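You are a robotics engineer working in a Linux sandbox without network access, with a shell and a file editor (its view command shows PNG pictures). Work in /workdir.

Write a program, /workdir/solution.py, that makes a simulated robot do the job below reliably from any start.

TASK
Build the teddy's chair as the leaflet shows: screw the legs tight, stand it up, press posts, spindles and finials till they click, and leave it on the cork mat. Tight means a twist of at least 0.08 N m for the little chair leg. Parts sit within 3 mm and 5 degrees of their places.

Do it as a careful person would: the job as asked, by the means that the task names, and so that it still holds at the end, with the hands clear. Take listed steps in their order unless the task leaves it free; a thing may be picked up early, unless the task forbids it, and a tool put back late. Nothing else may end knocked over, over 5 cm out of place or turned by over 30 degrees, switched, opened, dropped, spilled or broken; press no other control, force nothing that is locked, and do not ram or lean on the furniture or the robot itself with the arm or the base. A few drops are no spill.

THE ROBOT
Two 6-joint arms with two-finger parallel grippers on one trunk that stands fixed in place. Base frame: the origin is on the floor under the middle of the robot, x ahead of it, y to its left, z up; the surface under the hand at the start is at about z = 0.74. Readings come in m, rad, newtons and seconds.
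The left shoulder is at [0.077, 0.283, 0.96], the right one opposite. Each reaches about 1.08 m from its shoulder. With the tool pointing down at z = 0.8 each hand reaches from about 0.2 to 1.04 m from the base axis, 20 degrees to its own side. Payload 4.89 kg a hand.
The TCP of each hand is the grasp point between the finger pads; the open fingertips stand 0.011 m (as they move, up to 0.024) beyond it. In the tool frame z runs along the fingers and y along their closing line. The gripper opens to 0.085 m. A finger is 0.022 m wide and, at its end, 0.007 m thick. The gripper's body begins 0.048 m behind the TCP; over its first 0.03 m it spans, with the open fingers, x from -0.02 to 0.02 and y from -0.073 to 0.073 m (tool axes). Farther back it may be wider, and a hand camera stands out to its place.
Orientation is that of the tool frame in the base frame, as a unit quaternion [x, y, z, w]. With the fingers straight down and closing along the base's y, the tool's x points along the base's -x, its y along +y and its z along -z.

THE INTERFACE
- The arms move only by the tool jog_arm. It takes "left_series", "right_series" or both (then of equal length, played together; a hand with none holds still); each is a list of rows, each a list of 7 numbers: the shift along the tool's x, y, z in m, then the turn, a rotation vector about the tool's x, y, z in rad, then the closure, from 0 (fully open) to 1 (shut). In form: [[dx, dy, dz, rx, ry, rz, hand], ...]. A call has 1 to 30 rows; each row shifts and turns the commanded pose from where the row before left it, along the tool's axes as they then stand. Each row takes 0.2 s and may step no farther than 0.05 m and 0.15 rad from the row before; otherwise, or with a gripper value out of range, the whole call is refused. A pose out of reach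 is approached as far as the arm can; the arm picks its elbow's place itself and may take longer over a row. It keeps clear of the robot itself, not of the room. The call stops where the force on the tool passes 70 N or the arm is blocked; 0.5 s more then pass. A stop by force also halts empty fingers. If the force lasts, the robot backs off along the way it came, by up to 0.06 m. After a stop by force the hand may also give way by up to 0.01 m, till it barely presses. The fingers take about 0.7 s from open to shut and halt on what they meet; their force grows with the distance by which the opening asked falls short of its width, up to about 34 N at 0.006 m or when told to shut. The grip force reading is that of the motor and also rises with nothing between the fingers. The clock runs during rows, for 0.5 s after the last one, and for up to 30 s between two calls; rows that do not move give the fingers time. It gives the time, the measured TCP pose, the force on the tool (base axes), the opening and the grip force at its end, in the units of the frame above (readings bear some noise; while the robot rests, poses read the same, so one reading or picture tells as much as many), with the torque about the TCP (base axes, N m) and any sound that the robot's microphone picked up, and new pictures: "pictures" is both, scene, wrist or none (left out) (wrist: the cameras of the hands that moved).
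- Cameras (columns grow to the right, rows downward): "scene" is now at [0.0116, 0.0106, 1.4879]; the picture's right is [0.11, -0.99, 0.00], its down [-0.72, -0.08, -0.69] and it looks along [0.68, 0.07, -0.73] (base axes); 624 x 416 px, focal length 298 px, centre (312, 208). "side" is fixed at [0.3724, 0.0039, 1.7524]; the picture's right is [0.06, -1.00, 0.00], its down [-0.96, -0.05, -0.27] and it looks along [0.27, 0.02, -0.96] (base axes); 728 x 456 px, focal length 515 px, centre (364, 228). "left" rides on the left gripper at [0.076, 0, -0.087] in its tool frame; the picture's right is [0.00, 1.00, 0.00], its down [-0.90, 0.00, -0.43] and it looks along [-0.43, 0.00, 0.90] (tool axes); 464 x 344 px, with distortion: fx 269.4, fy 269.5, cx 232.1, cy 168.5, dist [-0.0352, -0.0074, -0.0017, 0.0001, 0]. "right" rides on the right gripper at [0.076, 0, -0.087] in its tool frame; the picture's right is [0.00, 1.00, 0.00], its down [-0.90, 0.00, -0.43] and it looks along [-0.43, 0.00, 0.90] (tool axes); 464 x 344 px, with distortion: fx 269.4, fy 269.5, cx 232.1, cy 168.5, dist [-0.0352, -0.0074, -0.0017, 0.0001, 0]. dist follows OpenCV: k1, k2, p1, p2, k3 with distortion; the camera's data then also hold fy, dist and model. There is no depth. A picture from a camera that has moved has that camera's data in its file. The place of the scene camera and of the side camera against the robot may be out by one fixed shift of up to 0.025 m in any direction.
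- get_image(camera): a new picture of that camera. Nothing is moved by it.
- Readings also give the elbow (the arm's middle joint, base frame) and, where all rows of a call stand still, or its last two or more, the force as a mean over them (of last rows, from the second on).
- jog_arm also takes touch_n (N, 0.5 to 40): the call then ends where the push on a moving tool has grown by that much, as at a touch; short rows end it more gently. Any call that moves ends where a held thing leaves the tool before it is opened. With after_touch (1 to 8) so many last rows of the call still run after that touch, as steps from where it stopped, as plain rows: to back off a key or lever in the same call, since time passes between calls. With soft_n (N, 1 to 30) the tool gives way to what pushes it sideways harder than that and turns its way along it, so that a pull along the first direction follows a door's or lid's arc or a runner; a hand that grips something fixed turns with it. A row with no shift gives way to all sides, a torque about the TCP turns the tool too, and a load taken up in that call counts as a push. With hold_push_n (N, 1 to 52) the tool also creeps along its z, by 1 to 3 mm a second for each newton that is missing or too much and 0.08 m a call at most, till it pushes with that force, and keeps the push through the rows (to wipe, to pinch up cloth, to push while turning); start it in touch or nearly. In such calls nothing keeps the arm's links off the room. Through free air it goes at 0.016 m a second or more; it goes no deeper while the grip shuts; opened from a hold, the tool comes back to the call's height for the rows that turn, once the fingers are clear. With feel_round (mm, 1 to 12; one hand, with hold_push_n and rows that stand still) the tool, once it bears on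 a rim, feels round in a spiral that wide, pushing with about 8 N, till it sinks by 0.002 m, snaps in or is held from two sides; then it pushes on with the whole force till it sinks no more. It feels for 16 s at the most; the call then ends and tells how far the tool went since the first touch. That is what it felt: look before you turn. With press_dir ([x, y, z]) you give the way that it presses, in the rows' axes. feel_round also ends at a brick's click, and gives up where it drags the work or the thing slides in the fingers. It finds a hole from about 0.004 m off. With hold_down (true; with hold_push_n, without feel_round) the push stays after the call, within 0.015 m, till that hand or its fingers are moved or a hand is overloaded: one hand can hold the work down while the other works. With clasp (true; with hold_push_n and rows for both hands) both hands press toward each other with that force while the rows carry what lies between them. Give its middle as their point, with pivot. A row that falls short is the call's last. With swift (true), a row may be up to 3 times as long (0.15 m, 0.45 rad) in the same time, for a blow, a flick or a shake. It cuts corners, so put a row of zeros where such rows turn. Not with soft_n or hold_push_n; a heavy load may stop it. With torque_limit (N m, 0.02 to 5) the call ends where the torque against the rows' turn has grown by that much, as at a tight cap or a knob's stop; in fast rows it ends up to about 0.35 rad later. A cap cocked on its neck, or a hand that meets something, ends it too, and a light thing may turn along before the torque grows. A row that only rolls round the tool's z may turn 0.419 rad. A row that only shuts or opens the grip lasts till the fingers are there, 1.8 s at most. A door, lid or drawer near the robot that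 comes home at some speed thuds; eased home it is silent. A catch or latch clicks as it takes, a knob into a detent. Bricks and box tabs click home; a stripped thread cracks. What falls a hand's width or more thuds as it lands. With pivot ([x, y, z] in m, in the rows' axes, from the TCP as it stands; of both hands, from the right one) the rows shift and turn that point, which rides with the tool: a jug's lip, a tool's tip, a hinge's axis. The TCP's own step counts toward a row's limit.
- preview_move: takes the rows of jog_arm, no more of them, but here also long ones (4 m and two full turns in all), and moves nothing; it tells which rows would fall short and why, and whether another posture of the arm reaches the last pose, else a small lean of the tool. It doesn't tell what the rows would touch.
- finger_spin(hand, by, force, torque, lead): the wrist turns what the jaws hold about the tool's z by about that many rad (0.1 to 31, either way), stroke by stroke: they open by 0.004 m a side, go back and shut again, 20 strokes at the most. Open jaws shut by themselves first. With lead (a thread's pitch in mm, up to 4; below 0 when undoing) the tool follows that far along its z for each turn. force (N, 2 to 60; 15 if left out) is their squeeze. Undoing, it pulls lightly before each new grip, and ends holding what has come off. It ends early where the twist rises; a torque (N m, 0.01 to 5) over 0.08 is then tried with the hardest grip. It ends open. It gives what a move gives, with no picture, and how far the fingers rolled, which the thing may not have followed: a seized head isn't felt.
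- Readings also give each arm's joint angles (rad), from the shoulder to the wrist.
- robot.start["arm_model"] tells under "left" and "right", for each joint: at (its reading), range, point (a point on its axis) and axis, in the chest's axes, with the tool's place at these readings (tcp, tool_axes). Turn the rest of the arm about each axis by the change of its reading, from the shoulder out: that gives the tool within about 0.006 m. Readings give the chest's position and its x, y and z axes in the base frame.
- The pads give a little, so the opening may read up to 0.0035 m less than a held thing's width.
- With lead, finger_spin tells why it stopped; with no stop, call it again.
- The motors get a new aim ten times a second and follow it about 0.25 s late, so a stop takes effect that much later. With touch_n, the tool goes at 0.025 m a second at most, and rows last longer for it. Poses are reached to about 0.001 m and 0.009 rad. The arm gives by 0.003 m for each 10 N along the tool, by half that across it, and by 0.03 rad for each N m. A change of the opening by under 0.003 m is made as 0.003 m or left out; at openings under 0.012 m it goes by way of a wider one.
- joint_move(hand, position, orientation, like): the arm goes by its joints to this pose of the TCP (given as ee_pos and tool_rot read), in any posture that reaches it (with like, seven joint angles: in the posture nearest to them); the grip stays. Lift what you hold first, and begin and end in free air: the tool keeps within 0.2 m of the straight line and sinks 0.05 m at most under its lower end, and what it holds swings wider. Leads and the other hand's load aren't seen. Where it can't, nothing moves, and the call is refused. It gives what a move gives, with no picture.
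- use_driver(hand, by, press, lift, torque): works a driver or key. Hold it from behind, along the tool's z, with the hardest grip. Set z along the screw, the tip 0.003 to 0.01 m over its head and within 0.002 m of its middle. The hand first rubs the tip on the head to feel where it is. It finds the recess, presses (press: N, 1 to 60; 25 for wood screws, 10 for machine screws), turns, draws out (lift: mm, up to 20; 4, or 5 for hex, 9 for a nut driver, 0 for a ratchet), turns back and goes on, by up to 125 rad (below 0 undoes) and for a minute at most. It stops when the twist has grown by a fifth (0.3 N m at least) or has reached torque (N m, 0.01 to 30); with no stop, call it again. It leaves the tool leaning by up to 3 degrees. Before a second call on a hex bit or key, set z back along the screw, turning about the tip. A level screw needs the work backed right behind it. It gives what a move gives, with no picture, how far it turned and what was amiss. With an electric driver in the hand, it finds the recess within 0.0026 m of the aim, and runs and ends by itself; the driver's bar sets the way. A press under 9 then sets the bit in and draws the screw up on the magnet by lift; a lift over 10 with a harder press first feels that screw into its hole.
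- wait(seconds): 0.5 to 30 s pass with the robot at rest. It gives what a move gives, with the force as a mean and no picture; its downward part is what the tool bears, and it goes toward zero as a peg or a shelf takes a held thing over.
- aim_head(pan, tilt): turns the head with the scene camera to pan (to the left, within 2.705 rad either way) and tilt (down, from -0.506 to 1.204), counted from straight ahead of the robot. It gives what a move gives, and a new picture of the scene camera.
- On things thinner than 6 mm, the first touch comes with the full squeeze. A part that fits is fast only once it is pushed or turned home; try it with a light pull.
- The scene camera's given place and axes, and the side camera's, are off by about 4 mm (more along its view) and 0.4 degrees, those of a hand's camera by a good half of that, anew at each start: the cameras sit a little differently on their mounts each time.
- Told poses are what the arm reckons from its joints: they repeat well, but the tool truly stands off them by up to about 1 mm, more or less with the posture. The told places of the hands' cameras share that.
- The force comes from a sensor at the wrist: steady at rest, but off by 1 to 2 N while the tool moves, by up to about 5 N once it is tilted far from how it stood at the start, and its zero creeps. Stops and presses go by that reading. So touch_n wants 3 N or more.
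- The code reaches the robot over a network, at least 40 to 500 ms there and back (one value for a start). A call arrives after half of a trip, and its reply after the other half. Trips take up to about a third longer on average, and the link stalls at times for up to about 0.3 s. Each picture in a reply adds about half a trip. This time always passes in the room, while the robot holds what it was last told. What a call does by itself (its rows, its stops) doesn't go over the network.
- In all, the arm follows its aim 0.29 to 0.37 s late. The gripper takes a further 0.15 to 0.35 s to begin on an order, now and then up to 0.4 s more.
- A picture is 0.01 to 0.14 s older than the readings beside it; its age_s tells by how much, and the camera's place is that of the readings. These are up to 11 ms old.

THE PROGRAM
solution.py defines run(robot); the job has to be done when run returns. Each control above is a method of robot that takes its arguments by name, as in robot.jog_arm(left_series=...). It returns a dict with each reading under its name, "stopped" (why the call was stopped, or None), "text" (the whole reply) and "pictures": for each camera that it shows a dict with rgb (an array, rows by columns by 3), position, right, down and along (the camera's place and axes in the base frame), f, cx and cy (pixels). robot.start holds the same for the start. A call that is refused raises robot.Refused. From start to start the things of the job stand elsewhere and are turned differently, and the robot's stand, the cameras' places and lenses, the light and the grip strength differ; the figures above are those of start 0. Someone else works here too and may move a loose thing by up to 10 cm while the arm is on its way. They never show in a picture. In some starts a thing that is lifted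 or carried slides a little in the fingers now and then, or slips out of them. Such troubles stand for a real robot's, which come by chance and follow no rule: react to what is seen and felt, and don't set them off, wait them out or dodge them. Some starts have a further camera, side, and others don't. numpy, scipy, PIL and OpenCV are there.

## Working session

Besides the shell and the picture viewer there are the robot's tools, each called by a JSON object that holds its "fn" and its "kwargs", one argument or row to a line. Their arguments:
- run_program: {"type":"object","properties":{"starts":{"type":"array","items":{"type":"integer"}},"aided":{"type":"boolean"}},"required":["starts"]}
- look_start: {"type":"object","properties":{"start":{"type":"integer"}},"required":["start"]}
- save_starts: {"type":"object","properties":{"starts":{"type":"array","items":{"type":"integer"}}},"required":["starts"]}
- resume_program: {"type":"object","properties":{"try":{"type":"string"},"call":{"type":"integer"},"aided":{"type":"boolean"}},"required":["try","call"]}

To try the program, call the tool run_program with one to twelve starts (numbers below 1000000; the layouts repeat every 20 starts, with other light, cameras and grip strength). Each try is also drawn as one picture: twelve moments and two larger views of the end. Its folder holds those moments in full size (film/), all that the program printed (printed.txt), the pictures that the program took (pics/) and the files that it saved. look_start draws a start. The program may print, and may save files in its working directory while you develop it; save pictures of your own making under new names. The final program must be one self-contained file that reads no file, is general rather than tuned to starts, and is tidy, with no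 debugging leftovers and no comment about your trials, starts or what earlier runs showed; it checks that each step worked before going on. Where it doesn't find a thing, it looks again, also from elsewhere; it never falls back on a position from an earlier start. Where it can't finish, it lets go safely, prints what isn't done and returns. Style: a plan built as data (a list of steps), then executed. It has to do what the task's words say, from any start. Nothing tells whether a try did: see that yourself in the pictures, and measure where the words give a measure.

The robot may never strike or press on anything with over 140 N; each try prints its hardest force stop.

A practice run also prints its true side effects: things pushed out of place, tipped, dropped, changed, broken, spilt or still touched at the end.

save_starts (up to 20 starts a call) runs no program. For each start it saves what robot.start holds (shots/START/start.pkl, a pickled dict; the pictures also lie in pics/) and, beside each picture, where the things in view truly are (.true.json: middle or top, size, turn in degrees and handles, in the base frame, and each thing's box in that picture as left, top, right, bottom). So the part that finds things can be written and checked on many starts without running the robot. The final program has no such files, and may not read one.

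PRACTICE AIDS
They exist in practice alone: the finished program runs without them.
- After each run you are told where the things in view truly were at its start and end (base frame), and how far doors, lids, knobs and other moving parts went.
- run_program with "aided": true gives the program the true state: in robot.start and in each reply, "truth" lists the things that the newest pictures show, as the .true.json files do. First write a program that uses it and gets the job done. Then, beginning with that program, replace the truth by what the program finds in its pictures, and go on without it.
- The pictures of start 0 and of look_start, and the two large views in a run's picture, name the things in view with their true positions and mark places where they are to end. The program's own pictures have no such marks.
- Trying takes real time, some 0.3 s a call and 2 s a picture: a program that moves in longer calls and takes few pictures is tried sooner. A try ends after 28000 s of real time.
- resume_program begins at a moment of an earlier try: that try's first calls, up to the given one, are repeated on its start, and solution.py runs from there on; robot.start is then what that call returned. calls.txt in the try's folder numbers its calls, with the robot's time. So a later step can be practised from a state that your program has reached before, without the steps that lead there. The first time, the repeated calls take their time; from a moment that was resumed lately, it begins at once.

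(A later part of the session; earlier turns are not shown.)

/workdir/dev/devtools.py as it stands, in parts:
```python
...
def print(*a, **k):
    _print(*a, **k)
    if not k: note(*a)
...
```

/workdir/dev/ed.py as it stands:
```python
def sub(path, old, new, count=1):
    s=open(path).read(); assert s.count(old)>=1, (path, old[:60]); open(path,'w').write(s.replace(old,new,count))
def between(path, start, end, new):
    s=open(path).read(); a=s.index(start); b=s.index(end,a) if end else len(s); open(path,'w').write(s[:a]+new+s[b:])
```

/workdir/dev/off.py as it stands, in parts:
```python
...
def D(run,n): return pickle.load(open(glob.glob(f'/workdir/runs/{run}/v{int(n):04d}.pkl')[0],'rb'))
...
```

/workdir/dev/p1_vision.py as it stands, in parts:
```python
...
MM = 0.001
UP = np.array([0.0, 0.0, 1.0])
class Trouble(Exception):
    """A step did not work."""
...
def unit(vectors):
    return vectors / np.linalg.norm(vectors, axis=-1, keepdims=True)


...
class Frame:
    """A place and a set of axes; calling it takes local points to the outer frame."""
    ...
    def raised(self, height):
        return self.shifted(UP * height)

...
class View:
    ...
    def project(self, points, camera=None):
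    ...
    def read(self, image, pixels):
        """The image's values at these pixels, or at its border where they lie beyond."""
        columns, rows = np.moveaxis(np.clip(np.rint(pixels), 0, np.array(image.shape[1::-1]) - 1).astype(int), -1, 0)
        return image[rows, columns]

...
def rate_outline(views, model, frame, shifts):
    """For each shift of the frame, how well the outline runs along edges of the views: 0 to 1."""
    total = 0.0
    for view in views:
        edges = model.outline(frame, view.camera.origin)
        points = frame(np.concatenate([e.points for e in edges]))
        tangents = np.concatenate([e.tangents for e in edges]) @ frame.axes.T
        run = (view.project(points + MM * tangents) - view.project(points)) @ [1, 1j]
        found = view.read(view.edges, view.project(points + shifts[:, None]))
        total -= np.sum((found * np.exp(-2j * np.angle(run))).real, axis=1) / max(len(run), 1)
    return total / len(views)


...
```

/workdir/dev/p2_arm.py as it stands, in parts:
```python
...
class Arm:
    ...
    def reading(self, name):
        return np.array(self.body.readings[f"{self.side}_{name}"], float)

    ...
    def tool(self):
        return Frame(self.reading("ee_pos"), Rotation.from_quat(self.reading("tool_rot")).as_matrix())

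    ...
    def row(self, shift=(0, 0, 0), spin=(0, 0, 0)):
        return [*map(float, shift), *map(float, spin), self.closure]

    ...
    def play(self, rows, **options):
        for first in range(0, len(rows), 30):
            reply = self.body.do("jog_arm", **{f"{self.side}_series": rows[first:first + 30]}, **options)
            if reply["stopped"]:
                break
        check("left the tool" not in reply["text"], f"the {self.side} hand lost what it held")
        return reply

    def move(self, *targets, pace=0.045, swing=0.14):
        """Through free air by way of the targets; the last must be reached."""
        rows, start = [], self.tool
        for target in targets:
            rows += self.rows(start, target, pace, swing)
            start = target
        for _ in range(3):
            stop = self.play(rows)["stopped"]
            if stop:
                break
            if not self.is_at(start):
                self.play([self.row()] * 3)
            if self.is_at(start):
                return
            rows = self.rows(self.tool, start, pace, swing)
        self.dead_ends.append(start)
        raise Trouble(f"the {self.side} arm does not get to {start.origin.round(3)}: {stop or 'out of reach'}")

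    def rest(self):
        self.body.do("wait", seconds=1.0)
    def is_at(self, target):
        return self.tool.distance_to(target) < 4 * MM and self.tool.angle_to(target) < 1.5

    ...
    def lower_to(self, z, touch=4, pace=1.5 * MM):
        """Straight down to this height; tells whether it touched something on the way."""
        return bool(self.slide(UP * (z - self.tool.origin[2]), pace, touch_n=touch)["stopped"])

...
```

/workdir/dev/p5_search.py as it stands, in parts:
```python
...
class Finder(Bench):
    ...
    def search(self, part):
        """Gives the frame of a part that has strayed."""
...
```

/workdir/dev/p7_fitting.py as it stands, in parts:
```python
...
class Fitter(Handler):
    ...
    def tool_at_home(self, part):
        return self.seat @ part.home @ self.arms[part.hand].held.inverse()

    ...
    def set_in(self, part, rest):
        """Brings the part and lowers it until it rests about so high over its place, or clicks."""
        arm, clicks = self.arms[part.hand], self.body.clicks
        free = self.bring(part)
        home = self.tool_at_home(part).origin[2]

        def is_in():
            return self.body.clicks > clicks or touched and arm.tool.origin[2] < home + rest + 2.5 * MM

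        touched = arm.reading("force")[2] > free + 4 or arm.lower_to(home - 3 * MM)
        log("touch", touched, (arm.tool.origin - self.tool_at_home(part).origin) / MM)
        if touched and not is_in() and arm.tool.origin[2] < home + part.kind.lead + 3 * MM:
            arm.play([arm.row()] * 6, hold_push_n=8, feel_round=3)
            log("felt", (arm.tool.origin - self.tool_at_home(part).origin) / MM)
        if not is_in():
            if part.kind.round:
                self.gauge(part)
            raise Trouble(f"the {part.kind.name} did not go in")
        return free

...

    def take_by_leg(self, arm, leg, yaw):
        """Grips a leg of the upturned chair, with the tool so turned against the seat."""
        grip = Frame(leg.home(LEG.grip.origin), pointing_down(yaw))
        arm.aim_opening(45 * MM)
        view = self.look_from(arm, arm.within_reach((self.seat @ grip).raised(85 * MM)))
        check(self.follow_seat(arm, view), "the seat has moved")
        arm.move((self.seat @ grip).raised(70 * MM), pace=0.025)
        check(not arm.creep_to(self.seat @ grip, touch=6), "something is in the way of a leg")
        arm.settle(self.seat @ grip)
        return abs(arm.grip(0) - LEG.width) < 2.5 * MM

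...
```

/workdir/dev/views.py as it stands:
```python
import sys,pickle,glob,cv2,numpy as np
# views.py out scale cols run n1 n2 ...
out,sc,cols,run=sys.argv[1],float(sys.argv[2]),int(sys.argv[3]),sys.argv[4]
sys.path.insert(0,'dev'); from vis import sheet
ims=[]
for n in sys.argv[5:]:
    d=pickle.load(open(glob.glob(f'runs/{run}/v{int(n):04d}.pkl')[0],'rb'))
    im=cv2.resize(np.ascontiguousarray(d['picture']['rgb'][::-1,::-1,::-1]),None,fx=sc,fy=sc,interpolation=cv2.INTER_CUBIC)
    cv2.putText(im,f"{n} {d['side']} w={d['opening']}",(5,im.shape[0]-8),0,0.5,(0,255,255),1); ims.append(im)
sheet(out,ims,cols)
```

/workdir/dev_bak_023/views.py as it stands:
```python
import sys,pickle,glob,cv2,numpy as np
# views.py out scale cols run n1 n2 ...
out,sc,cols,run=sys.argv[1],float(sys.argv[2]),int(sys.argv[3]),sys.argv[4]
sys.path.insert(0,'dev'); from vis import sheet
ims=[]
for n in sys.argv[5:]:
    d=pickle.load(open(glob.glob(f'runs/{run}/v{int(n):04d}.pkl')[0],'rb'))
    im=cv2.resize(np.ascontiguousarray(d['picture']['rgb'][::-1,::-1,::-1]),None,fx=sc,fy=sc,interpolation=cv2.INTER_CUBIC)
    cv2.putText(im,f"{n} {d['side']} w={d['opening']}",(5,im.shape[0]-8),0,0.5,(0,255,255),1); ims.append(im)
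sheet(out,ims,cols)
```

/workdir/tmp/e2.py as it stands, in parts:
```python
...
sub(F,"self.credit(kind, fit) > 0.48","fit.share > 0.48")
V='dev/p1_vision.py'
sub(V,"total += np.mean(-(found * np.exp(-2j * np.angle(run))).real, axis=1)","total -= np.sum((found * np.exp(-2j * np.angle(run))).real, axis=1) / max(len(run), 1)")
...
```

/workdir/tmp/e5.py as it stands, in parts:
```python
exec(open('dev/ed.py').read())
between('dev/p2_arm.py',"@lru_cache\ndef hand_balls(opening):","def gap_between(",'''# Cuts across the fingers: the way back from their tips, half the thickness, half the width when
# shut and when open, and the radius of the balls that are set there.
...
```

```bash
cd /workdir && python3 dev/views.py tmp/a.png 1 3 026_start44 457 471 473 475 483 485; cat > tmp/t1.py <<'E'
exec(open('/workdir/dev/off.py').read())
for n in (457,471,473,475,477):
    d=D('026_start44',n); print(n,Frame(*d['tool']),d['opening'],Frame(*d['tool']).axes[:,2])
E
python3 tmp/t1.py
```

```text
457 [ 751.3 -466.4  940.2] mm, yaw -0.46, tilt 179.64 0.0283 [-0.   -0.01 -1.  ]
471 [ 705.6   -5.4 1035. ] mm, yaw 60.10, tilt 179.74 0.0088 [-0.  0. -1.]
473 [ 753.2  -35.4 1150.8] mm, yaw 19.58, tilt 179.74 0.0088 [-0. -0. -1.]
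475 [ 702.2  -10.7 1035.6] mm, yaw 50.57, tilt 179.89 0.0088 [ 0. -0. -1.]
477 [ 748.5  -47.5 1150.6] mm, yaw 19.23, tilt 179.59 0.0088 [-0.    0.01 -1.  ]
```

View /workdir/tmp/a.png

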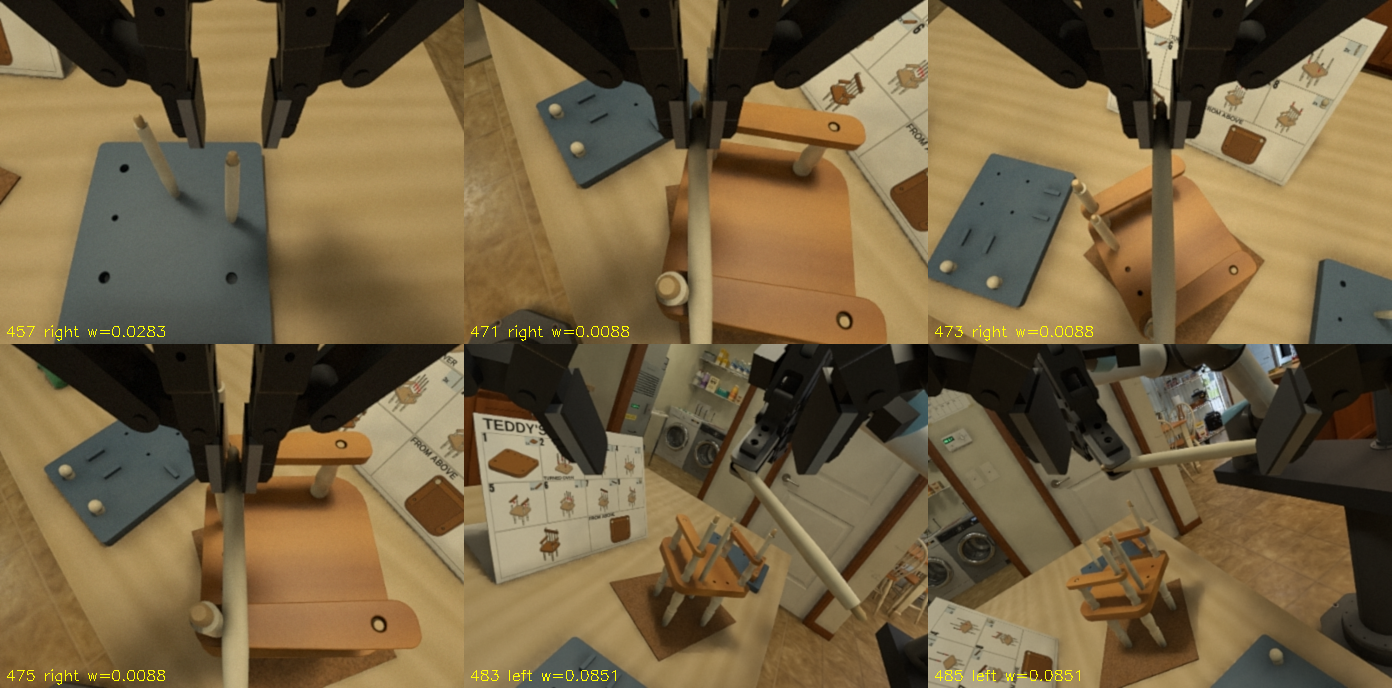

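```bash
cd /workdir; awk '/STEP 8/,/STEP 9/' runs/026_start35/log.txt | grep -v "turned" | cut -c1-200 | head -60; awk '/STEP 20/,/STEP 23/' runs/026_start35/log.txt | cut -c1-200 | head -70
```

```text
#115 t=293.3 STEP 8 screw in part 3 (leg)
#117 t=298.5 tray 1.0 [ 0.09 -0.01  0.  ]
#117 t=298.5 part leg 0.81 [-0.03 -0.02  0.  ] 0.0
#122 t=307.8 grip 0.0203
#123 t=309.6 carry 20 [899, 917, 917, 917, 917, 917, 899, 883, 883, 901, 901, 901, 901, 901, 901, 901, 901, 901, 901, 901] -3
#125 t=316.0 seat 0.24 0.3 [664.4 -19.1 762. ] mm, yaw 23.55, tilt 0.00 [  4.99 -12.23   0.  ]
#127 t=319.9 find seat [(0.92, 0.96), (0.85, 0.77), (0.46, 0.37), (0.47, 0.35)] [639.9 -65.5 761. ] mm, yaw 5.87, tilt 0.00 [655.4  -9.4 762. ] mm, yaw 20.75, tilt 0.00
#127 t=319.9 carry 9 [1014, 976, 938, 901, 901, 901, 901, 901, 901] 0
#129 t=340.5 seat 0.96 0.95 [639.8 -65.4 762. ] mm, yaw 5.92, tilt 0.00 [-0.07  0.1   0.  ]
#129 t=340.5 collar 0.3409090909090909 [-0.63  1.71  0.  ]
#132 t=344.4 touch True [-0.37  0.02 53.2 ]
#135 t=350.5 gauge 44.803158706477994
screw in part 3 (leg): the leg did not go in
#135 t=350.5 TROUBLE
#143 t=371.7 examined 0.33 [-25.19  -0.43   0.81] 11.255761365322062
screw in part 3 (leg): the leg is not seen well in the hand
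#143 t=371.7 TROUBLE
#153 t=392.6 examined 0.33 [-23.63  -2.19   7.34] 10.044903388751719
screw in part 3 (leg): the leg is not seen well in the hand
#153 t=392.6 TROUBLE
#160 t=412.3 laid True [ 0.03 -0.11 -0.2 ]
#166 t=427.9 freely [(0.35, 0.27), (0.39, 0.32)]
#166 t=427.9 closely left Fit(frame=[673.3 480.5 857.7] mm, yaw -8.72, tilt 176.75, share=0.32388663967611336, shares=array([0.32]))
#169 t=438.1 find seat [(0.9, 0.89), (0.84, 0.72), (0.38, 0.12), (0.37, 0.12)] [640.2 -65.1 761.2] mm, yaw 5.63, tilt 0.00 [639.8 -65.4 762. ] mm, yaw 5.92, tilt 0.00
#195 t=510.2 freely [(1.33, 0.85), (0.99, 0.6)]
#195 t=510.2 lead 2.01 [698.1  473.89 753.92] [ 1.   -0.09 -0.02] 5 0.85
#195 t=510.2 freely [(1.02, 0.69), (1.01, 0.7)]
#195 t=510.2 lead 0.07 [1111.74 -168.24  742.07] [ 0.29  0.96 -0.01] 1 0.69
#195 t=510.2 freely [(0.65, 0.44), (0.67, 0.48)]
#195 t=510.2 lead 0.06 [ 331.88 -243.24  773.55] [ 0.87  0.26 -0.41] 1 0.48
#195 t=510.2 suspects [(0.85, array([695., 474., 751.])), (0.69, array([1107., -164.,  737.])), (0.48, array([ 356., -236.,  760.])), (0.28, array([672., 290., 828.])), (0.24, array([682., 347., 826.]
#200 t=553.6 freely [(1.58, 0.83), (0.69, 0.3)]
#200 t=553.6 closely left Fit(frame=[637.8 479.6 751.6] mm, yaw -5.30, tilt 90.72, share=0.8271604938271605, shares=array([0.83]))
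#200 t=553.6 grasp 4.6 left [-13.94   1.29  25.  ] [ 1.   -0.09  0.  ] [0. 0. 0.] (157.28415003270862, 0.319467379074017)
#205 t=578.9 grip 0.0203 [ 0.15  0.4  -0.03]
#211 t=593.7 examined 0.82 [ 0.96  0.64 -0.76] 1.0756255626763855
#215 t=603.5 taken 0.0203 [0.1 2.5 0.8] [-0.5 -1.6  0.5]
#218 t=609.8 carry 24 [1026, 988, 950, 912, 904, 907, 910, 912, 879, 881, 882, 882, 882, 882, 900, 900, 900, 900, 900, 900, 900, 900, 900, 900] 44
#220 t=617.8 seat 0.93 0.89 [640.3 -65.4 762. ] mm, yaw 5.74, tilt 0.00 [ 0.09 -0.3   0.  ]
#220 t=617.8 collar 0.7608695652173914 [ 0.07 -0.05  0.  ]
#225 t=627.5 touch True [-0.12  0.08  3.37]
#254 t=689.8 STEP 9 screw in part 4 (leg)
#673 t=1773.7 STEP 20 put on part 14 (top rail)
#676 t=1783.3 tray 1.0 [ 0.39 -0.82  0.  ]
#676 t=1783.3 part top rail 0.9 [0.5  0.08 0.  ] -0.05
#679 t=1788.7 grip 0.018
#680 t=1790.5 carry 20 [811, 797, 797, 797, 797, 797, 798, 836, 874, 912, 950, 988, 1026, 1064, 1064, 1064, 1064, 1064, 1064, 1077] 1
#683 t=1801.4 seat 0.84 0.95 [659.3  -7.7 887. ] mm, yaw -176.27, tilt 0.00 [ 0.06 -0.54  0.  ]
#683 t=1801.4 held 0.73 [0.86 0.36 0.36] [ 0.22  0.   28.1 ] [-0.82  0.25 -0.  ] 0.6494252803551799
#687 t=1809.6 touch True [ 0.53 -0.03  4.2 ]
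#688 t=1827.2 felt [-1.97 -1.73  3.8 ]
put on part 14 (top rail): the top rail did not go in
#688 t=1827.2 TROUBLE
#691 t=1831.9 carry 3 [1071, 1064, 1077] 0
#693 t=1834.6 seat 0.85 0.91 [659.9  -7.6 887. ] mm, yaw -174.97, tilt 0.00 [-0.62 -0.12  0.  ]
#693 t=1834.6 held 0.74 [0.85 0.69 0.29] [ 0.22  0.   28.1 ] [-0.74  0.16 -0.  ] 0.7425873520290549
#696 t=1841.8 touch True [0.02 0.22 3.9 ]
#697 t=1859.2 felt [0.32 2.42 3.8 ]
put on part 14 (top rail): the top rail did not go in
#697 t=1859.2 TROUBLE
#705 t=1883.2 laid True [0.75 0.01 5.2 ]
#713 t=1906.7 freely [(1.87, 0.98), (1.66, 0.9), (1.54, 0.85), (1.55, 0.85)]
#713 t=1906.7 closely right Fit(frame=[ 660.4 -536.1  765. ] mm, yaw -0.25, tilt 179.08, share=0.9829059829059829, shares=array([0.98, 1.  , 1.  ]))
#713 t=1906.7 grasp 10.2 right [ 0.  0. -1.] [0. 0. 1.] [0. 0. 0.] (-156.95462803243782, 0.3165204373802757)
#718 t=1926.2 grip 0.018 [-0.19  0.13 -0.53]
#721 t=1938.6 laid True [-0.58 -0.29 -0.77]
#729 t=1962.2 freely [(1.4, 0.97), (1.67, 0.91), (1.58, 0.85), (1.57, 0.88)]
#729 t=1962.2 closely right Fit(frame=[ 658.3 -535.9  739.6] mm, yaw 179.83, tilt 0.36, share=0.9093567251461988, shares=array([1.  , 0.73, 0.6 ]))
#729 t=1962.2 grasp 1.2 right [ 0.  0. 27.] [ 0.  0. -1.] [0. 0. 0.] (-157.18404826820893, 0.31867834332939826)
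#733 t=1975.8 grip 0.018 [-0.03  0.09 -0.07]
#734 t=1977.5 carry 33 [802, 777, 796, 796, 797, 797, 797, 797, 797, 797, 797, 797, 797, 797, 797, 797, 797, 797, 797, 795, 802, 840, 878, 916, 954, 992, 1010, 1029, 1063, 1063, 1062, 1062, 1075] 90
#738 t=1994.9 seat 0.82 0.95 [659.4  -6.1 887. ] mm, yaw -175.51, tilt 0.00 [ 0.35 -1.49  0.  ]
#738 t=1994.9 held 0.79 [0.89 0.63 0.29] [-0.08  0.   26.93] [ 0.12  0.06 -0.  ] 0.37739399391987993
#741 t=2002.9 touch True [ 0.32  0.42 -0.33]
#742 t=2004.8 push 10 [ 602.   -10.2 1038.5] [-1.6 -1.1  8.8]
#746 t=2009.5 STEP 21 press in part 15 (finial)
#749 t=2018.3 tray 1.0 [-0.03  0.03  0.  ]
#749 t=2018.3 part finial 0.94 [-0.24 -0.15  0.  ] 0.0
#752 t=2023.8 grip 0.018
#753 t=2025.6 carry 22 [809, 807, 807, 807, 807, 787, 787, 795, 833, 871, 909, 947, 985, 985, 985, 1021, 1047, 1085, 1085, 1085, 1085, 1093] -44
#755 t=2032.6 seat 0.83 0.91 [659.6  -6.  887. ] mm, yaw -175.31, tilt 0.00 [-0.26 -0.12  0.  ]
#761 t=2042.3 touch True [ 0.25 -0.07  1.4 ]
#762 t=2044.3 push 13 [ 607.3  -76.9 1064.5] [-1.3 -1.3 13.4]
#763 t=2046.3 TEXT heard: snap
#763 t=2046.3 push 21 [ 607.3  -77.1 1063.3] [-1.2 -1.8 20.9]
#768 t=2052.3 STEP 22 press in part 16 (finial)
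#770 t=2058.5 tray 1.0 [ 0.3  -0.09  0.  ]
#770 t=2058.5 part finial 0.95 [-0.24  0.14  0.  ] 0.0
#773 t=2064.2 grip 0.018
#774 t=2065.9 carry 18 [809, 808, 808, 808, 808, 808, 808, 808, 843, 881, 919, 957, 995, 1021, 1048, 1086, 1086, 1094] 1
#776 t=2072.0 seat 0.84 0.86 [659.7  -5.4 887. ] mm, yaw -174.91, tilt 0.00 [-0.07 -0.57  0.  ]
#782 t=2081.0 touch True [0.36 0.11 6.4 ]
#783 t=2098.4 felt [0.66 2.51 5.7 ]
#786 t=2104.0 gauge 6.099627608747937
press in part 16 (finial): the finial did not go in
#786 t=2104.0 TROUBLE
#791 t=2111.7 carry 3 [1114, 1092, 1100] 0
#793 t=2114.7 seat 0.82 0.89 [657.9  -6.1 887. ] mm, yaw -176.15, tilt 0.00 [1.86 0.55 0.  ]
#796 t=2121.5 touch True [ 0.23 -0.14  0.3 ]
#797 t=2123.5 push 13 [ 596.    55.6 1069.9] [-1.  -1.2 12.2]
#798 t=2125.5 TEXT heard: snap
#798 t=2125.5 push 21 [ 596.1   55.7 1068.6] [-2.1 -0.4 20.9]
#803 t=2131.4 STEP 23 look the chair over
```

```bash
cd /workdir && for s in 33 34 36 37 39 40 41 42 43 44; do echo "== $s snaps $(grep -c 'heard: snap' runs/026_start$s/log.txt)"; grep "turned" runs/026_start$s/log.txt | grep -v None | cut -c1-130; done 2>&1 | head -80
```

```text
== 33 snaps 9
#72 t=201.3 turned 24.98 [-0.02 -0.75 -0.4 ] [ 0.11  0.17 -0.13] stopped in row 20 (left hand): the torque grew by the amount aske
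#116 t=301.2 turned 25.0 [ 0.32 -0.15 -0.8 ] [ 0.1   0.12 -0.15] stopped in row 20 (left hand): the torque grew by the amount aske
#163 t=403.0 turned 24.96 [ 0.   -0.88 -0.1 ] [ 0.09  0.19 -0.13] stopped in row 20 (left hand): the torque grew by the amount ask
#211 t=505.1 turned 24.98 [-0.14 -0.25 -0.4 ] [ 0.04  0.16 -0.15] stopped in row 20 (left hand): the torque grew by the amount ask
== 34 snaps 9
#67 t=211.7 turned 24.98 [ 1.    0.18 -0.3 ] [-0.01 -0.08 -0.11] stopped in row 20 (left hand): the torque grew by the amount aske
#111 t=319.7 turned 25.01 [-0.22 -1.04 -0.3 ] [ 0.   -0.02 -0.1 ] stopped in row 20 (left hand): the torque grew by the amount ask
#158 t=430.7 turned 24.99 [-0.18  0.13 -0.1 ] [ 0.02  0.01 -0.13] stopped in row 20 (left hand): the torque grew by the amount ask
#199 t=534.5 turned 24.99 [-0.57 -0.76 -0.6 ] [ 0.02 -0.02 -0.12] stopped in row 21 (left hand): the torque grew by the amount ask
== 36 snaps 9
#74 t=189.0 turned 25.0 [-0.64 -0.64 -0.5 ] [-0.06 -0.02 -0.12] stopped in row 21 (left hand): the torque grew by the amount asked
#116 t=279.2 turned 24.96 [-0.19 -0.33 -0.6 ] [-0.04  0.04 -0.1 ] stopped in row 20 (left hand): the torque grew by the amount ask
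#164 t=373.8 turned 24.98 [ 0.16 -0.48 -0.6 ] [-0.1  -0.16 -0.13] stopped in row 21 (left hand): the torque grew by the amount ask
#206 t=464.1 turned 25.01 [-0.45 -0.47 -0.1 ] [-0.08 -0.04 -0.17] stopped in row 22 (left hand): the torque grew by the amount ask
== 37 snaps 9
#72 t=198.4 turned 24.97 [-0.56 -0.95  0.4 ] [-0.05  0.07 -0.09] stopped in row 20 (left hand): the torque grew by the amount aske
#113 t=290.5 turned 25.03 [ 0.16 -0.56 -0.7 ] [ 0.05 -0.04 -0.09] stopped in row 21 (left hand): the torque grew by the amount ask
#158 t=386.5 turned 24.95 [ 0.05 -0.52 -1.1 ] [ 0.07 -0.04 -0.07] stopped in row 20 (left hand): the torque grew by the amount ask
#201 t=480.6 turned 24.93 [-0.1  0.2  0.2] [-0.01 -0.05 -0.09] stopped in row 19 (left hand): the torque grew by the amount asked;
== 39 snaps 9
#72 t=189.5 turned 24.95 [-0.01  0.26 -0.8 ] [-0.08  0.06 -0.11] stopped in row 20 (left hand): the torque grew by the amount aske
#122 t=288.5 turned 25.0 [ 0.01 -0.55 -0.6 ] [ 0.    0.08 -0.12] stopped in row 20 (left hand): the torque grew by the amount aske
#161 t=376.2 turned 24.98 [ 0.14 -0.09 -0.4 ] [ 0.02  0.17 -0.14] stopped in row 20 (left hand): the torque grew by the amount ask
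#217 t=490.7 turned 24.97 [ 0.34 -0.22 -0.3 ] [ 0.04  0.12 -0.12] stopped in row 20 (left hand): the torque grew by the amount ask
== 40 snaps 9
#70 t=207.2 turned 24.97 [-0.27 -0.68 -0.3 ] [-0.09 -0.03 -0.1 ] stopped in row 21 (left hand): the torque grew by the amount aske
#113 t=312.8 turned 24.94 [-0.06 -0.13 -1.1 ] [-0.05 -0.11 -0.11] stopped in row 22 (left hand): the torque grew by the amount ask
#160 t=421.3 turned 24.99 [-0.46 -0.17 -0.9 ] [-0.07 -0.05 -0.1 ] stopped in row 22 (left hand): the torque grew by the amount ask
#213 t=547.8 turned 24.99 [ 0.46  0.22 -0.4 ] [-0.09  0.01 -0.11] stopped in row 22 (left hand): the torque grew by the amount ask
== 41 snaps 9
#76 t=209.0 turned 24.86 [-0.6  -1.73 -3.6 ] [ 0.03 -0.02 -0.11] stopped in row 18 (left hand): the torque grew by the amount aske
#136 t=335.3 turned 24.98 [-0.43 -0.46 -0.9 ] [-0.02 -0.04 -0.05] stopped in row 20 (left hand): the torque grew by the amount ask
#185 t=440.0 turned 25.01 [ 0.29 -0.78 -0.4 ] [ 0.03 -0.02 -0.05] stopped in row 20 (left hand): the torque grew by the amount ask
#226 t=534.1 turned 24.93 [-0.2  -0.46 -0.5 ] [ 0.05  0.   -0.09] stopped in row 19 (left hand): the torque grew by the amount ask
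== 42 snaps 9
#77 t=203.2 turned 24.96 [-0.23 -0.17 -0.2 ] [-0.03  0.04 -0.08] stopped in row 21 (left hand): the torque grew by the amount aske
#138 t=327.5 turned 25.04 [-0.54 -0.59 -0.1 ] [ 0.01  0.09 -0.11] stopped in row 22 (left hand): the torque grew by the amount ask
#181 t=422.3 turned 24.97 [ 0.06 -0.69 -0.1 ] [ 0.    0.02 -0.09] stopped in row 20 (left hand): the torque grew by the amount ask
#224 t=516.9 turned 24.98 [ 0.23 -0.41 -0.5 ] [-0.09  0.03 -0.11] stopped in row 21 (left hand): the torque grew by the amount ask
== 43 snaps 9
#74 t=189.9 turned 24.94 [-0.22 -0.4  -0.1 ] [-0.1  -0.02 -0.11] stopped in row 20 (left hand): the torque grew by the amount aske
#121 t=283.3 turned 24.93 [ 0.63 -0.49 -0.4 ] [-0.02 -0.14 -0.12] stopped in row 19 (left hand): the torque grew by the amount ask
#158 t=367.4 turned 24.98 [-0.1  -0.44 -1.1 ] [-0.09 -0.19 -0.11] stopped in row 20 (left hand): the torque grew by the amount ask
#200 t=456.1 turned 25.02 [ 0.27 -0.29 -0.6 ] [-0.06 -0.13 -0.04] stopped in row 21 (left hand): the torque grew by the amount ask
== 44 snaps 9
#71 t=215.3 turned 25.02 [-0.53 -0.47 -0.4 ] [ 0.05  0.   -0.11] stopped in row 23 (left hand): the torque grew by the amount aske
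#121 t=334.7 turned 25.02 [ 0.21  0.13 -0.2 ] [ 0.02  0.06 -0.11] stopped in row 22 (left hand): the torque grew by the amount ask
#165 t=443.2 turned 24.99 [-0.4  -0.52 -0.5 ] [ 0.15  0.06 -0.1 ] stopped in row 22 (left hand): the torque grew by the amount ask
#206 t=548.6 turned 24.99 [-0.02 -0.59 -0.3 ] [ 0.03  0.23 -0.12] stopped in row 22 (left hand): the torque grew by the amount ask
```

```bash
cd /workdir && awk '/STEP 14/,/STEP 15/' runs/026_start35/log.txt | cut -c1-170 | head -40; awk '/STEP 13/,/STEP 14/' runs/026_start44/log.txt | cut -c1-170 | head -40; grep -h -B3 "lost what it held" runs/0[012]*/log.txt 2>/dev/null | grep -i "TEXT\|lost what" | cut -c1-170 | head -40
```

```text
#386 t=1004.2 STEP 14 press in part 8 (short post)
#388 t=1010.4 tray 1.0 [ 1.15 -0.06  0.  ]
#388 t=1010.4 part short post 0.95 [-0.04  0.05  0.  ] 0.0
#392 t=1017.9 grip 0.0165
#393 t=1019.7 carry 20 [859, 859, 859, 859, 859, 859, 877, 915, 895, 887, 865, 839, 839, 839, 872, 910, 948, 986, 986, 986] 1
#394 t=1024.8 TEXT stopped in row 19 (right hand): the held thing left the tool; the commanded pose is now the measured one
press in part 8 (short post): the right hand lost what it held
#394 t=1024.8 TROUBLE
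#400 t=1035.8 find seat [(0.85, 0.87), (0.23, 0.78), (0.28, 0.27), (0.19, 0.34)] [658.4  -7.2 886.3] mm, yaw -176.30, tilt 0.00 [657.9  -7.7 887. ] mm, yaw -175.45, tilt 
#426 t=1113.8 freely [(1.61, 0.94), (1.31, 0.69)]
#426 t=1113.8 lead 1.88 [ 689.24 -148.37  751.27] [0.16 0.99 0.03] 5 0.94
#426 t=1113.8 freely [(0.91, 0.58), (1.02, 0.72)]
#426 t=1113.8 lead 0.31 [1086.84 -190.4   763.55] [-0.12  0.9   0.41] 1 0.72
#426 t=1113.8 freely [(1.15, 0.71), (1.21, 0.76)]
#426 t=1113.8 lead 0.26 [926.28 -97.79 753.74] [-0.28  0.89  0.35] 2 0.76
#426 t=1113.8 freely [(0.83, 0.49), (1.05, 0.65)]
#426 t=1113.8 lead 0.13 [1147.63  165.47  744.59] [-0.01 -1.    0.07] 1 0.65
#426 t=1113.8 suspects [(0.94, array([ 690., -146.,  750.])), (0.72, array([1088., -200.,  757.])), (0.76, array([930., -99., 748.])), (0.65, array([1146.,  154.,  741.])
#431 t=1161.8 freely [(1.58, 0.82), (0.91, 0.39)]
#431 t=1161.8 closely right Fit(frame=[ 683.5 -174.9  747.7] mm, yaw 78.36, tilt 84.68, share=0.8216216216216217, shares=array([0.82]))
#431 t=1161.8 grasp 5.7 right [ -3.74 -18.12   0.  ] [0.2  0.98 0.  ] [0. 0. 0.] (69.72355906357491, 0.27052287942293807)
#437 t=1182.1 grip 0.0165 [-0.17  0.01  0.43]
#443 t=1195.8 examined 0.91 [ 1.05 -0.16  1.25] 0.6576588413212383
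#447 t=1205.3 taken 0.0165 [ 0.  -2.4  1.1] [-1.   3.1  0.3]
#450 t=1212.3 carry 27 [1147, 1109, 1071, 1033, 995, 957, 919, 881, 874, 857, 857, 838, 838, 845, 863, 901, 909, 947, 985, 985, 985, 985, 985, 985, 985, 985, 985] 90
#453 t=1222.4 seat 0.95 0.89 [658.2  -7.6 887. ] mm, yaw -176.01, tilt 0.00 [0.22 0.41 0.  ]
#456 t=1231.0 touch True [0.65 0.14 4.28]
#457 t=1233.0 TEXT heard: snap
#457 t=1233.0 push 13 [698.  -71.2 931.5] [-2.3 -0.5 13.3]
#461 t=1238.1 STEP 15 put on part 9 (armrest)
#275 t=751.8 STEP 13 press in part 7 (short post)
#277 t=757.5 tray 0.98 [-0.43 -0.21  0.  ]
#277 t=757.5 part short post 0.93 [-0.25  0.19  0.  ] 0.0
#280 t=764.7 grip 0.0164
#281 t=766.9 carry 21 [858, 858, 858, 858, 838, 838, 838, 838, 871, 909, 947, 985, 985, 985, 985, 985, 985, 985, 985, 985, 985] 0
#282 t=771.9 TEXT stopped in row 19 (right hand): the held thing left the tool; the commanded pose is now the measured one
press in part 7 (short post): the right hand lost what it held
#282 t=771.9 TROUBLE
#288 t=785.6 find seat [(0.81, 0.83), (0.19, 0.36), (0.25, 0.34), (0.29, 0.35)] [755.3 -34.6 886.2] mm, yaw 149.37, tilt 0.00 [754.9 -34.9 887. ] mm, yaw 149.50, tilt 0.0
#314 t=873.4 freely [(1.43, 0.81), (1.06, 0.57)]
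#314 t=873.4 lead 0.92 [ 806.53 -104.01  891.06] [ 0.46  0.89 -0.02] 5 0.81
#314 t=873.4 freely [(1.06, 0.57), (0.91, 0.55)]
#314 t=873.4 lead 0.18 [ 794.34 -130.5   906.16] [-0.1  -0.25  0.96] 2 0.57
#314 t=873.4 freely [(0.72, 0.55), (0.76, 0.6)]
#314 t=873.4 lead 0.08 [1140.28 -240.07  750.24] [0.31 0.94 0.1 ] 1 0.6
#314 t=873.4 freely [(0.52, 0.42), (0.56, 0.54)]
#314 t=873.4 lead 0.06 [1002.15   72.34  771.91] [ 0.56  0.57 -0.6 ] 2 0.54
#314 t=873.4 suspects [(0.81, array([ 805., -105.,  894.])), (0.57, array([ 802., -115.,  889.])), (0.6, array([1140., -259.,  740.])), (0.54, array([1000.,   66.,  776.]
#318 t=915.8 freely [(1.75, 0.89), (0.88, 0.37)]
#318 t=915.8 closely right Fit(frame=[ 794.  -131.5  895.7] mm, yaw 67.49, tilt 89.58, share=0.8936170212765957, shares=array([0.89]))
#318 t=915.8 grasp 4.9 right [ -6.32 -15.24   0.  ] [0.38 0.92 0.  ] [0. 0. 0.] (-124.58071697410647, 0.11275173978430164)
#325 t=946.0 grip 0.0164 [0.22 0.21 0.56]
#331 t=960.4 examined 0.69 [1.36 1.1  0.74] 0.46801192690184784
#335 t=971.4 taken 0.0164 [-2.2 -0.1  0.5] [ 2.  -1.4  0.7]
#338 t=979.7 carry 20 [1145, 1107, 1069, 1031, 993, 955, 917, 879, 876, 858, 839, 839, 857, 872, 910, 948, 986, 986, 986, 986] 48
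#340 t=988.1 seat 0.91 0.78 [754.8 -33.9 887. ] mm, yaw 149.96, tilt 0.00 [ 0.78 -0.4   0.  ]
#345 t=1000.5 touch True [-0.05  0.18  2.25]
#346 t=1002.8 TEXT heard: snap
#346 t=1002.8 push 13 [818.7   6.6 929.9] [ 1.6  0.4 13. ]
#350 t=1009.1 STEP 14 press in part 8 (short post)
#321 t=752.4 TEXT heard: thud
#321 t=752.4 TEXT stopped in row 14 (right hand): the held thing left the tool; the commanded pose is now the measured one
press in part 8 (arm post): the right hand lost what it held
#430 t=840.1 TEXT heard: thud
#430 t=840.1 TEXT stopped in row 12 (right hand): the held thing left the tool; the commanded pose is now the measured one
press in part 12 (spindle): the right hand lost what it held
#179 t=355.0 TEXT stopped in row 5 (left hand): the held thing left the tool; the commanded pose is now the measured one
screw in part 4 (leg): the left hand lost what it held
#264 t=626.9 TEXT heard: thud
#264 t=626.9 TEXT stopped in row 7 (right hand): the held thing left the tool; the commanded pose is now the measured one
press in part 6 (back post): the right hand lost what it held
#292 t=689.1 TEXT heard: thud, thud
#292 t=689.1 TEXT stopped in row 22 (right hand): the held thing left the tool; the commanded pose is now the measured one
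press in part 7 (arm post): the right hand lost what it held
#422 t=889.1 TEXT heard: thud
#422 t=889.1 TEXT stopped in row 11 (right hand): the held thing left the tool; the commanded pose is now the measured one
press in part 8 (short post): the right hand lost what it held
#183 t=442.2 TEXT stopped in row 1 (left hand): the held thing left the tool; the commanded pose is now the measured one
screw in part 3 (leg): the left hand lost what it held
#394 t=856.6 TEXT heard: thud
#394 t=856.6 TEXT stopped in row 12 (left hand): the held thing left the tool; the commanded pose is now the measured one
screw in part 3 (leg): the left hand lost what it held
#42 t=106.3 TEXT stopped in row 5 (left hand): the held thing left the tool; the commanded pose is now the measured one
screw in part 1 (leg): the left hand lost what it held
#372 t=1010.9 TEXT stopped in row 5 (right hand): the held thing left the tool; the commanded pose is now the measured one
press in part 5 (back post): the right hand lost what it held
#467 t=1292.4 TEXT stopped in row 20 (right hand): the held thing left the tool; the commanded pose is now the measured one
press in part 7 (short post): the right hand lost what it held
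#939 t=2471.1 TEXT stopped in row 5 (right hand): the held thing left the tool; the commanded pose is now the measured one
put on part 14 (top rail): the right hand lost what it held
#198 t=422.5 TEXT stopped in row 1 (left hand): the held thing left the tool; the commanded pose is now the measured one
screw in part 3 (leg): the left hand lost what it held
#566 t=1290.4 TEXT stopped in row 16 (left hand): the held thing left the tool; the commanded pose is now the measured one
put on part 10 (armrest): the left hand lost what it held
#651 t=1515.8 TEXT stopped in row 24 (right hand): the held thing left the tool; the commanded pose is now the measured one
press in part 11 (spindle): the right hand lost what it held
#652 t=1565.7 TEXT stopped in row 1 (right hand): the held thing left the tool; the commanded pose is now the measured one
put on part 14 (top rail): the right hand lost what it held
#394 t=1024.8 TEXT stopped in row 19 (right hand): the held thing left the tool; the commanded pose is now the measured one
press in part 8 (short post): the right hand lost what it held
```

```bash
cd /workdir && for s in 24 29; do grep -h "DROPS\|INJECT\|TRUELOST" runs/023_start$s/log.txt | cut -c1-260 | head -6; grep -h -A3 "INJECT [0-9]" runs/023_start$s/log.txt | cut -c1-700 | head -8; done; grep -h "TRUELOST" runs/02[0-4]*/log.txt | python3 -c "
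import sys,re
seen=set()
for l in sys.stdin:
    m=re.search(r'TRUELOST (\d+).*?(centre|top).: \[([^\]]*)\]',l)
    if m:
        p=[float(x) for x in m.group(3).split(',')]
        k=(m.group(1),round(p[0],2),round(p[1],2))
        if k not in seen: seen.add(k); print(m.group(1),p)
" | sort -n | awk '{printf "%s   ", $0; if (NR%4==0) print ""}'
```

```text
DROPS {0: 0.2789187405757264, 11: 0.6396471042765037, 14: 0.1342185319156326} SLIDES {6: 6.561908251172991}
#41 t=90.4 INJECT 0 0.2789187405757264 4
    TRUELOST 0 {'name': 'little chair leg', 'centre': [0.505, -0.162, 0.011], 'size': [0.021, 0.021, 0.134], 'yaw': 63.0, 'tilt': 89, 'foot_top_z': [-0.005, 0.026]}
    TRUELOST 0 {'name': 'little chair leg', 'centre': [0.505, -0.162, 0.011], 'size': [0.021, 0.021, 0.134], 'yaw': 63.0, 'tilt': 89, 'foot_top_z': [-0.005, 0.026]}
    TRUELOST 0 {'name': 'little chair leg', 'centre': [0.505, -0.162, 0.011], 'size': [0.021, 0.021, 0.134], 'yaw': 63.0, 'tilt': 89, 'foot_top_z': [-0.005, 0.026]}
    TRUELOST 0 {'name': 'little chair leg', 'centre': [0.505, -0.162, 0.011], 'size': [0.021, 0.021, 0.134], 'yaw': 63.0, 'tilt': 89, 'foot_top_z': [-0.005, 0.026]}
#41 t=90.4 INJECT 0 0.2789187405757264 4
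#44 t=95.6 TEXT heard: thud
screw in part 1 (leg): DEV drop
#44 t=95.6 TROUBLE
DROPS {0: 0.8744827363573978, 10: 0.5541646916138622, 14: 0.8236524218176673} SLIDES {2: 24.638097430465024}
#40 t=89.1 INJECT 0 0.8744827363573978 17
    TRUELOST 0 {'name': 'little chair leg', 'centre': [-0.905, 0.442, 0.011], 'size': [0.021, 0.021, 0.134], 'yaw': -141.0, 'tilt': 89, 'foot_top_z': [-0.003, 0.024]}
    TRUELOST 0 {'name': 'little chair leg', 'centre': [-0.905, 0.442, 0.011], 'size': [0.021, 0.021, 0.134], 'yaw': -141.0, 'tilt': 89, 'foot_top_z': [-0.003, 0.024]}
    TRUELOST 0 {'name': 'little chair leg', 'centre': [-0.905, 0.442, 0.011], 'size': [0.021, 0.021, 0.134], 'yaw': -141.0, 'tilt': 89, 'foot_top_z': [-0.003, 0.024]}
    TRUELOST 0 {'name': 'little chair leg', 'centre': [-0.905, 0.442, 0.011], 'size': [0.021, 0.021, 0.134], 'yaw': -141.0, 'tilt': 89, 'foot_top_z': [-0.003, 0.024]}
#40 t=89.1 INJECT 0 0.8744827363573978 17
#42 t=95.6 TEXT heard: thud, thud
screw in part 1 (leg): DEV drop
#43 t=97.1 TROUBLE
0 [-0.905, 0.442, 0.011]   0 [0.194, -0.003, 0.011]   0 [0.393, 0.512, 0.011]   0 [0.505, -0.162, 0.011]   
0 [0.553, 0.2, 0.765]   0 [0.64, 0.001, 0.773]   0 [0.669, 0.172, 0.768]   0 [0.704, 0.415, 0.818]   
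0 [0.71, 0.334, 0.818]   0 [0.751, -0.023, 0.773]   1 [0.68, 0.119, 0.754]   1 [0.731, 0.234, 0.784]   
1 [0.739, -0.199, 0.773]   1 [0.824, 0.34, 0.77]   1 [0.909, -0.002, 0.751]   2 [0.374, 0.262, 0.011]   
2 [0.518, -0.002, 0.76]   2 [0.559, 0.078, 0.751]   2 [0.583, -0.032, 0.772]   2 [0.635, -0.323, 0.751]   
2 [0.656, -0.196, 0.751]   2 [0.698, 0.086, 0.751]   3 [0.68, 0.088, 0.773]   3 [0.764, 0.054, 0.751]   
3 [0.966, 0.111, 0.751]   4 [0.557, -0.082, 0.751]   4 [0.6, -0.092, 0.753]   4 [0.651, -0.029, 0.896]   
4 [0.708, -0.123, 0.753]   4 [0.761, -0.178, 0.753]   4 [0.788, -0.133, 0.82]   4 [0.997, 0.033, 0.749]   
5 [0.679, -0.176, 0.753]   5 [0.81, -0.465, 0.824]   6 [0.645, -0.345, 0.789]   6 [0.685, 0.186, 0.749]   
6 [0.71, 0.089, 0.896]   7 [0.654, -0.17, 0.755]   7 [0.664, -0.259, 0.769]   7 [0.686, -0.173, 0.768]   
7 [0.694, -0.332, 0.769]   7 [0.752, -0.289, 0.768]   8 [0.584, 0.267, 0.745]   8 [0.666, -0.037, 0.892]   
8 [0.779, 0.349, 0.774]   9 [0.673, 0.521, 0.745]   9 [0.681, 0.544, 0.745]   9 [0.829, 0.292, 0.765]   
10 [0.635, -0.014, 0.932]   10 [0.669, -0.253, 0.757]   10 [0.698, -0.022, 0.893]   12 [0.611, -0.217, 0.75]   
12 [0.69, -0.126, 0.746]   13 [0.584, -0.243, 0.777]   13 [0.588, -0.241, 0.777]   13 [0.656, -0.481, 0.757]   
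13 [0.713, -0.319, 0.777]   13 [0.761, -0.485, 0.757]   
```

```bash
cd /workdir && cp -r dev dev_bak_026 && cat dev/ed.py && cat > tmp/e1.py <<'E'
exec(open('dev/ed.py').read())
sub('dev/p1_vision.py','''        found = view.read(view.edges, view.project(points + shifts[:, None]))
        total -= np.sum((found * np.exp(-2j * np.angle(run))).real, axis=1) / max(len(run), 1)
''','''        wanted = np.exp(-2j * np.angle(run)) / max(len(run), 1)
        total -= np.concatenate([(view.read(view.edges, view.project(points + batch[:, None])) @ wanted).real
                                 for batch in np.array_split(shifts, 1 + len(shifts) // 50)])
''')
sub('dev/p2_arm.py','''        rows, start = [], self.tool
        for target in targets:''','''        rows, start, free = [], self.tool, self.reading("force")
        for target in targets:''')
sub('dev/p2_arm.py','''            if self.is_at(start):
                return
            rows = self.rows(self.tool, start, pace, swing)
''','''            if self.is_at(start):
                return
            if np.linalg.norm(self.reading("force") - free) > 12:
                stop = "it bears on something"
                break
            rows = self.rows(self.tool, start, pace, swing)
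''')
between('dev/p7_fitting.py','''        if touched and not is_in() and arm.tool''','''    def take_by_leg''','''        if arm.misses and touched and not is_in() and arm.tool.origin[2] < home + part.kind.lead + 3 * MM:
            arm.play([arm.row()] * 6, hold_push_n=8, feel_round=3)
            log("felt", (arm.tool.origin - self.tool_at_home(part).origin) / MM)
        if not is_in():
            self.gauge(part)
            raise Trouble(f"the {part.kind.name} did not go in")
        return free

    def gauge(self, part):
        """Touches down beside the part's place, to feel how far it sticks out of the fingers."""
        arm, kind = self.arms[part.hand], part.kind
        home = self.tool_at_home(part)
        if kind.round:
            aside = self.seat.axes @ unit(part.home.origin * ([0, -1, 0] if kind is FINIAL else [-1, -1, 0]))
            contact = home.origin[2] - kind.shape.bottom
        else:
            aside, contact = (self.seat @ part.home).axes[:, 0], home.origin[2] + kind.lead
        arm.slide(UP * (max(contact - arm.tool.origin[2], 0) + 20 * MM), 4 * MM)
        arm.slide(aside * 14 * MM, 6 * MM)
        if arm.lower_to(contact - 14 * MM):
            slide = arm.tool.origin[2] - contact
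            log("gauge", slide / MM)
            if abs(slide) > 1.5 * MM:
                arm.held = arm.held.raised(slide)

''')
E
sed -n 1,12p dev/ed.py >/dev/null; grep -n "def between" -A8 dev/ed.py
```

```text
def sub(path, old, new, count=1):
    s=open(path).read(); assert s.count(old)>=1, (path, old[:60]); open(path,'w').write(s.replace(old,new,count))
def between(path, start, end, new):
    s=open(path).read(); a=s.index(start); b=s.index(end,a) if end else len(s); open(path,'w').write(s[:a]+new+s[b:])
3:def between(path, start, end, new):
4-    s=open(path).read(); a=s.index(start); b=s.index(end,a) if end else len(s); open(path,'w').write(s[:a]+new+s[b:])
```

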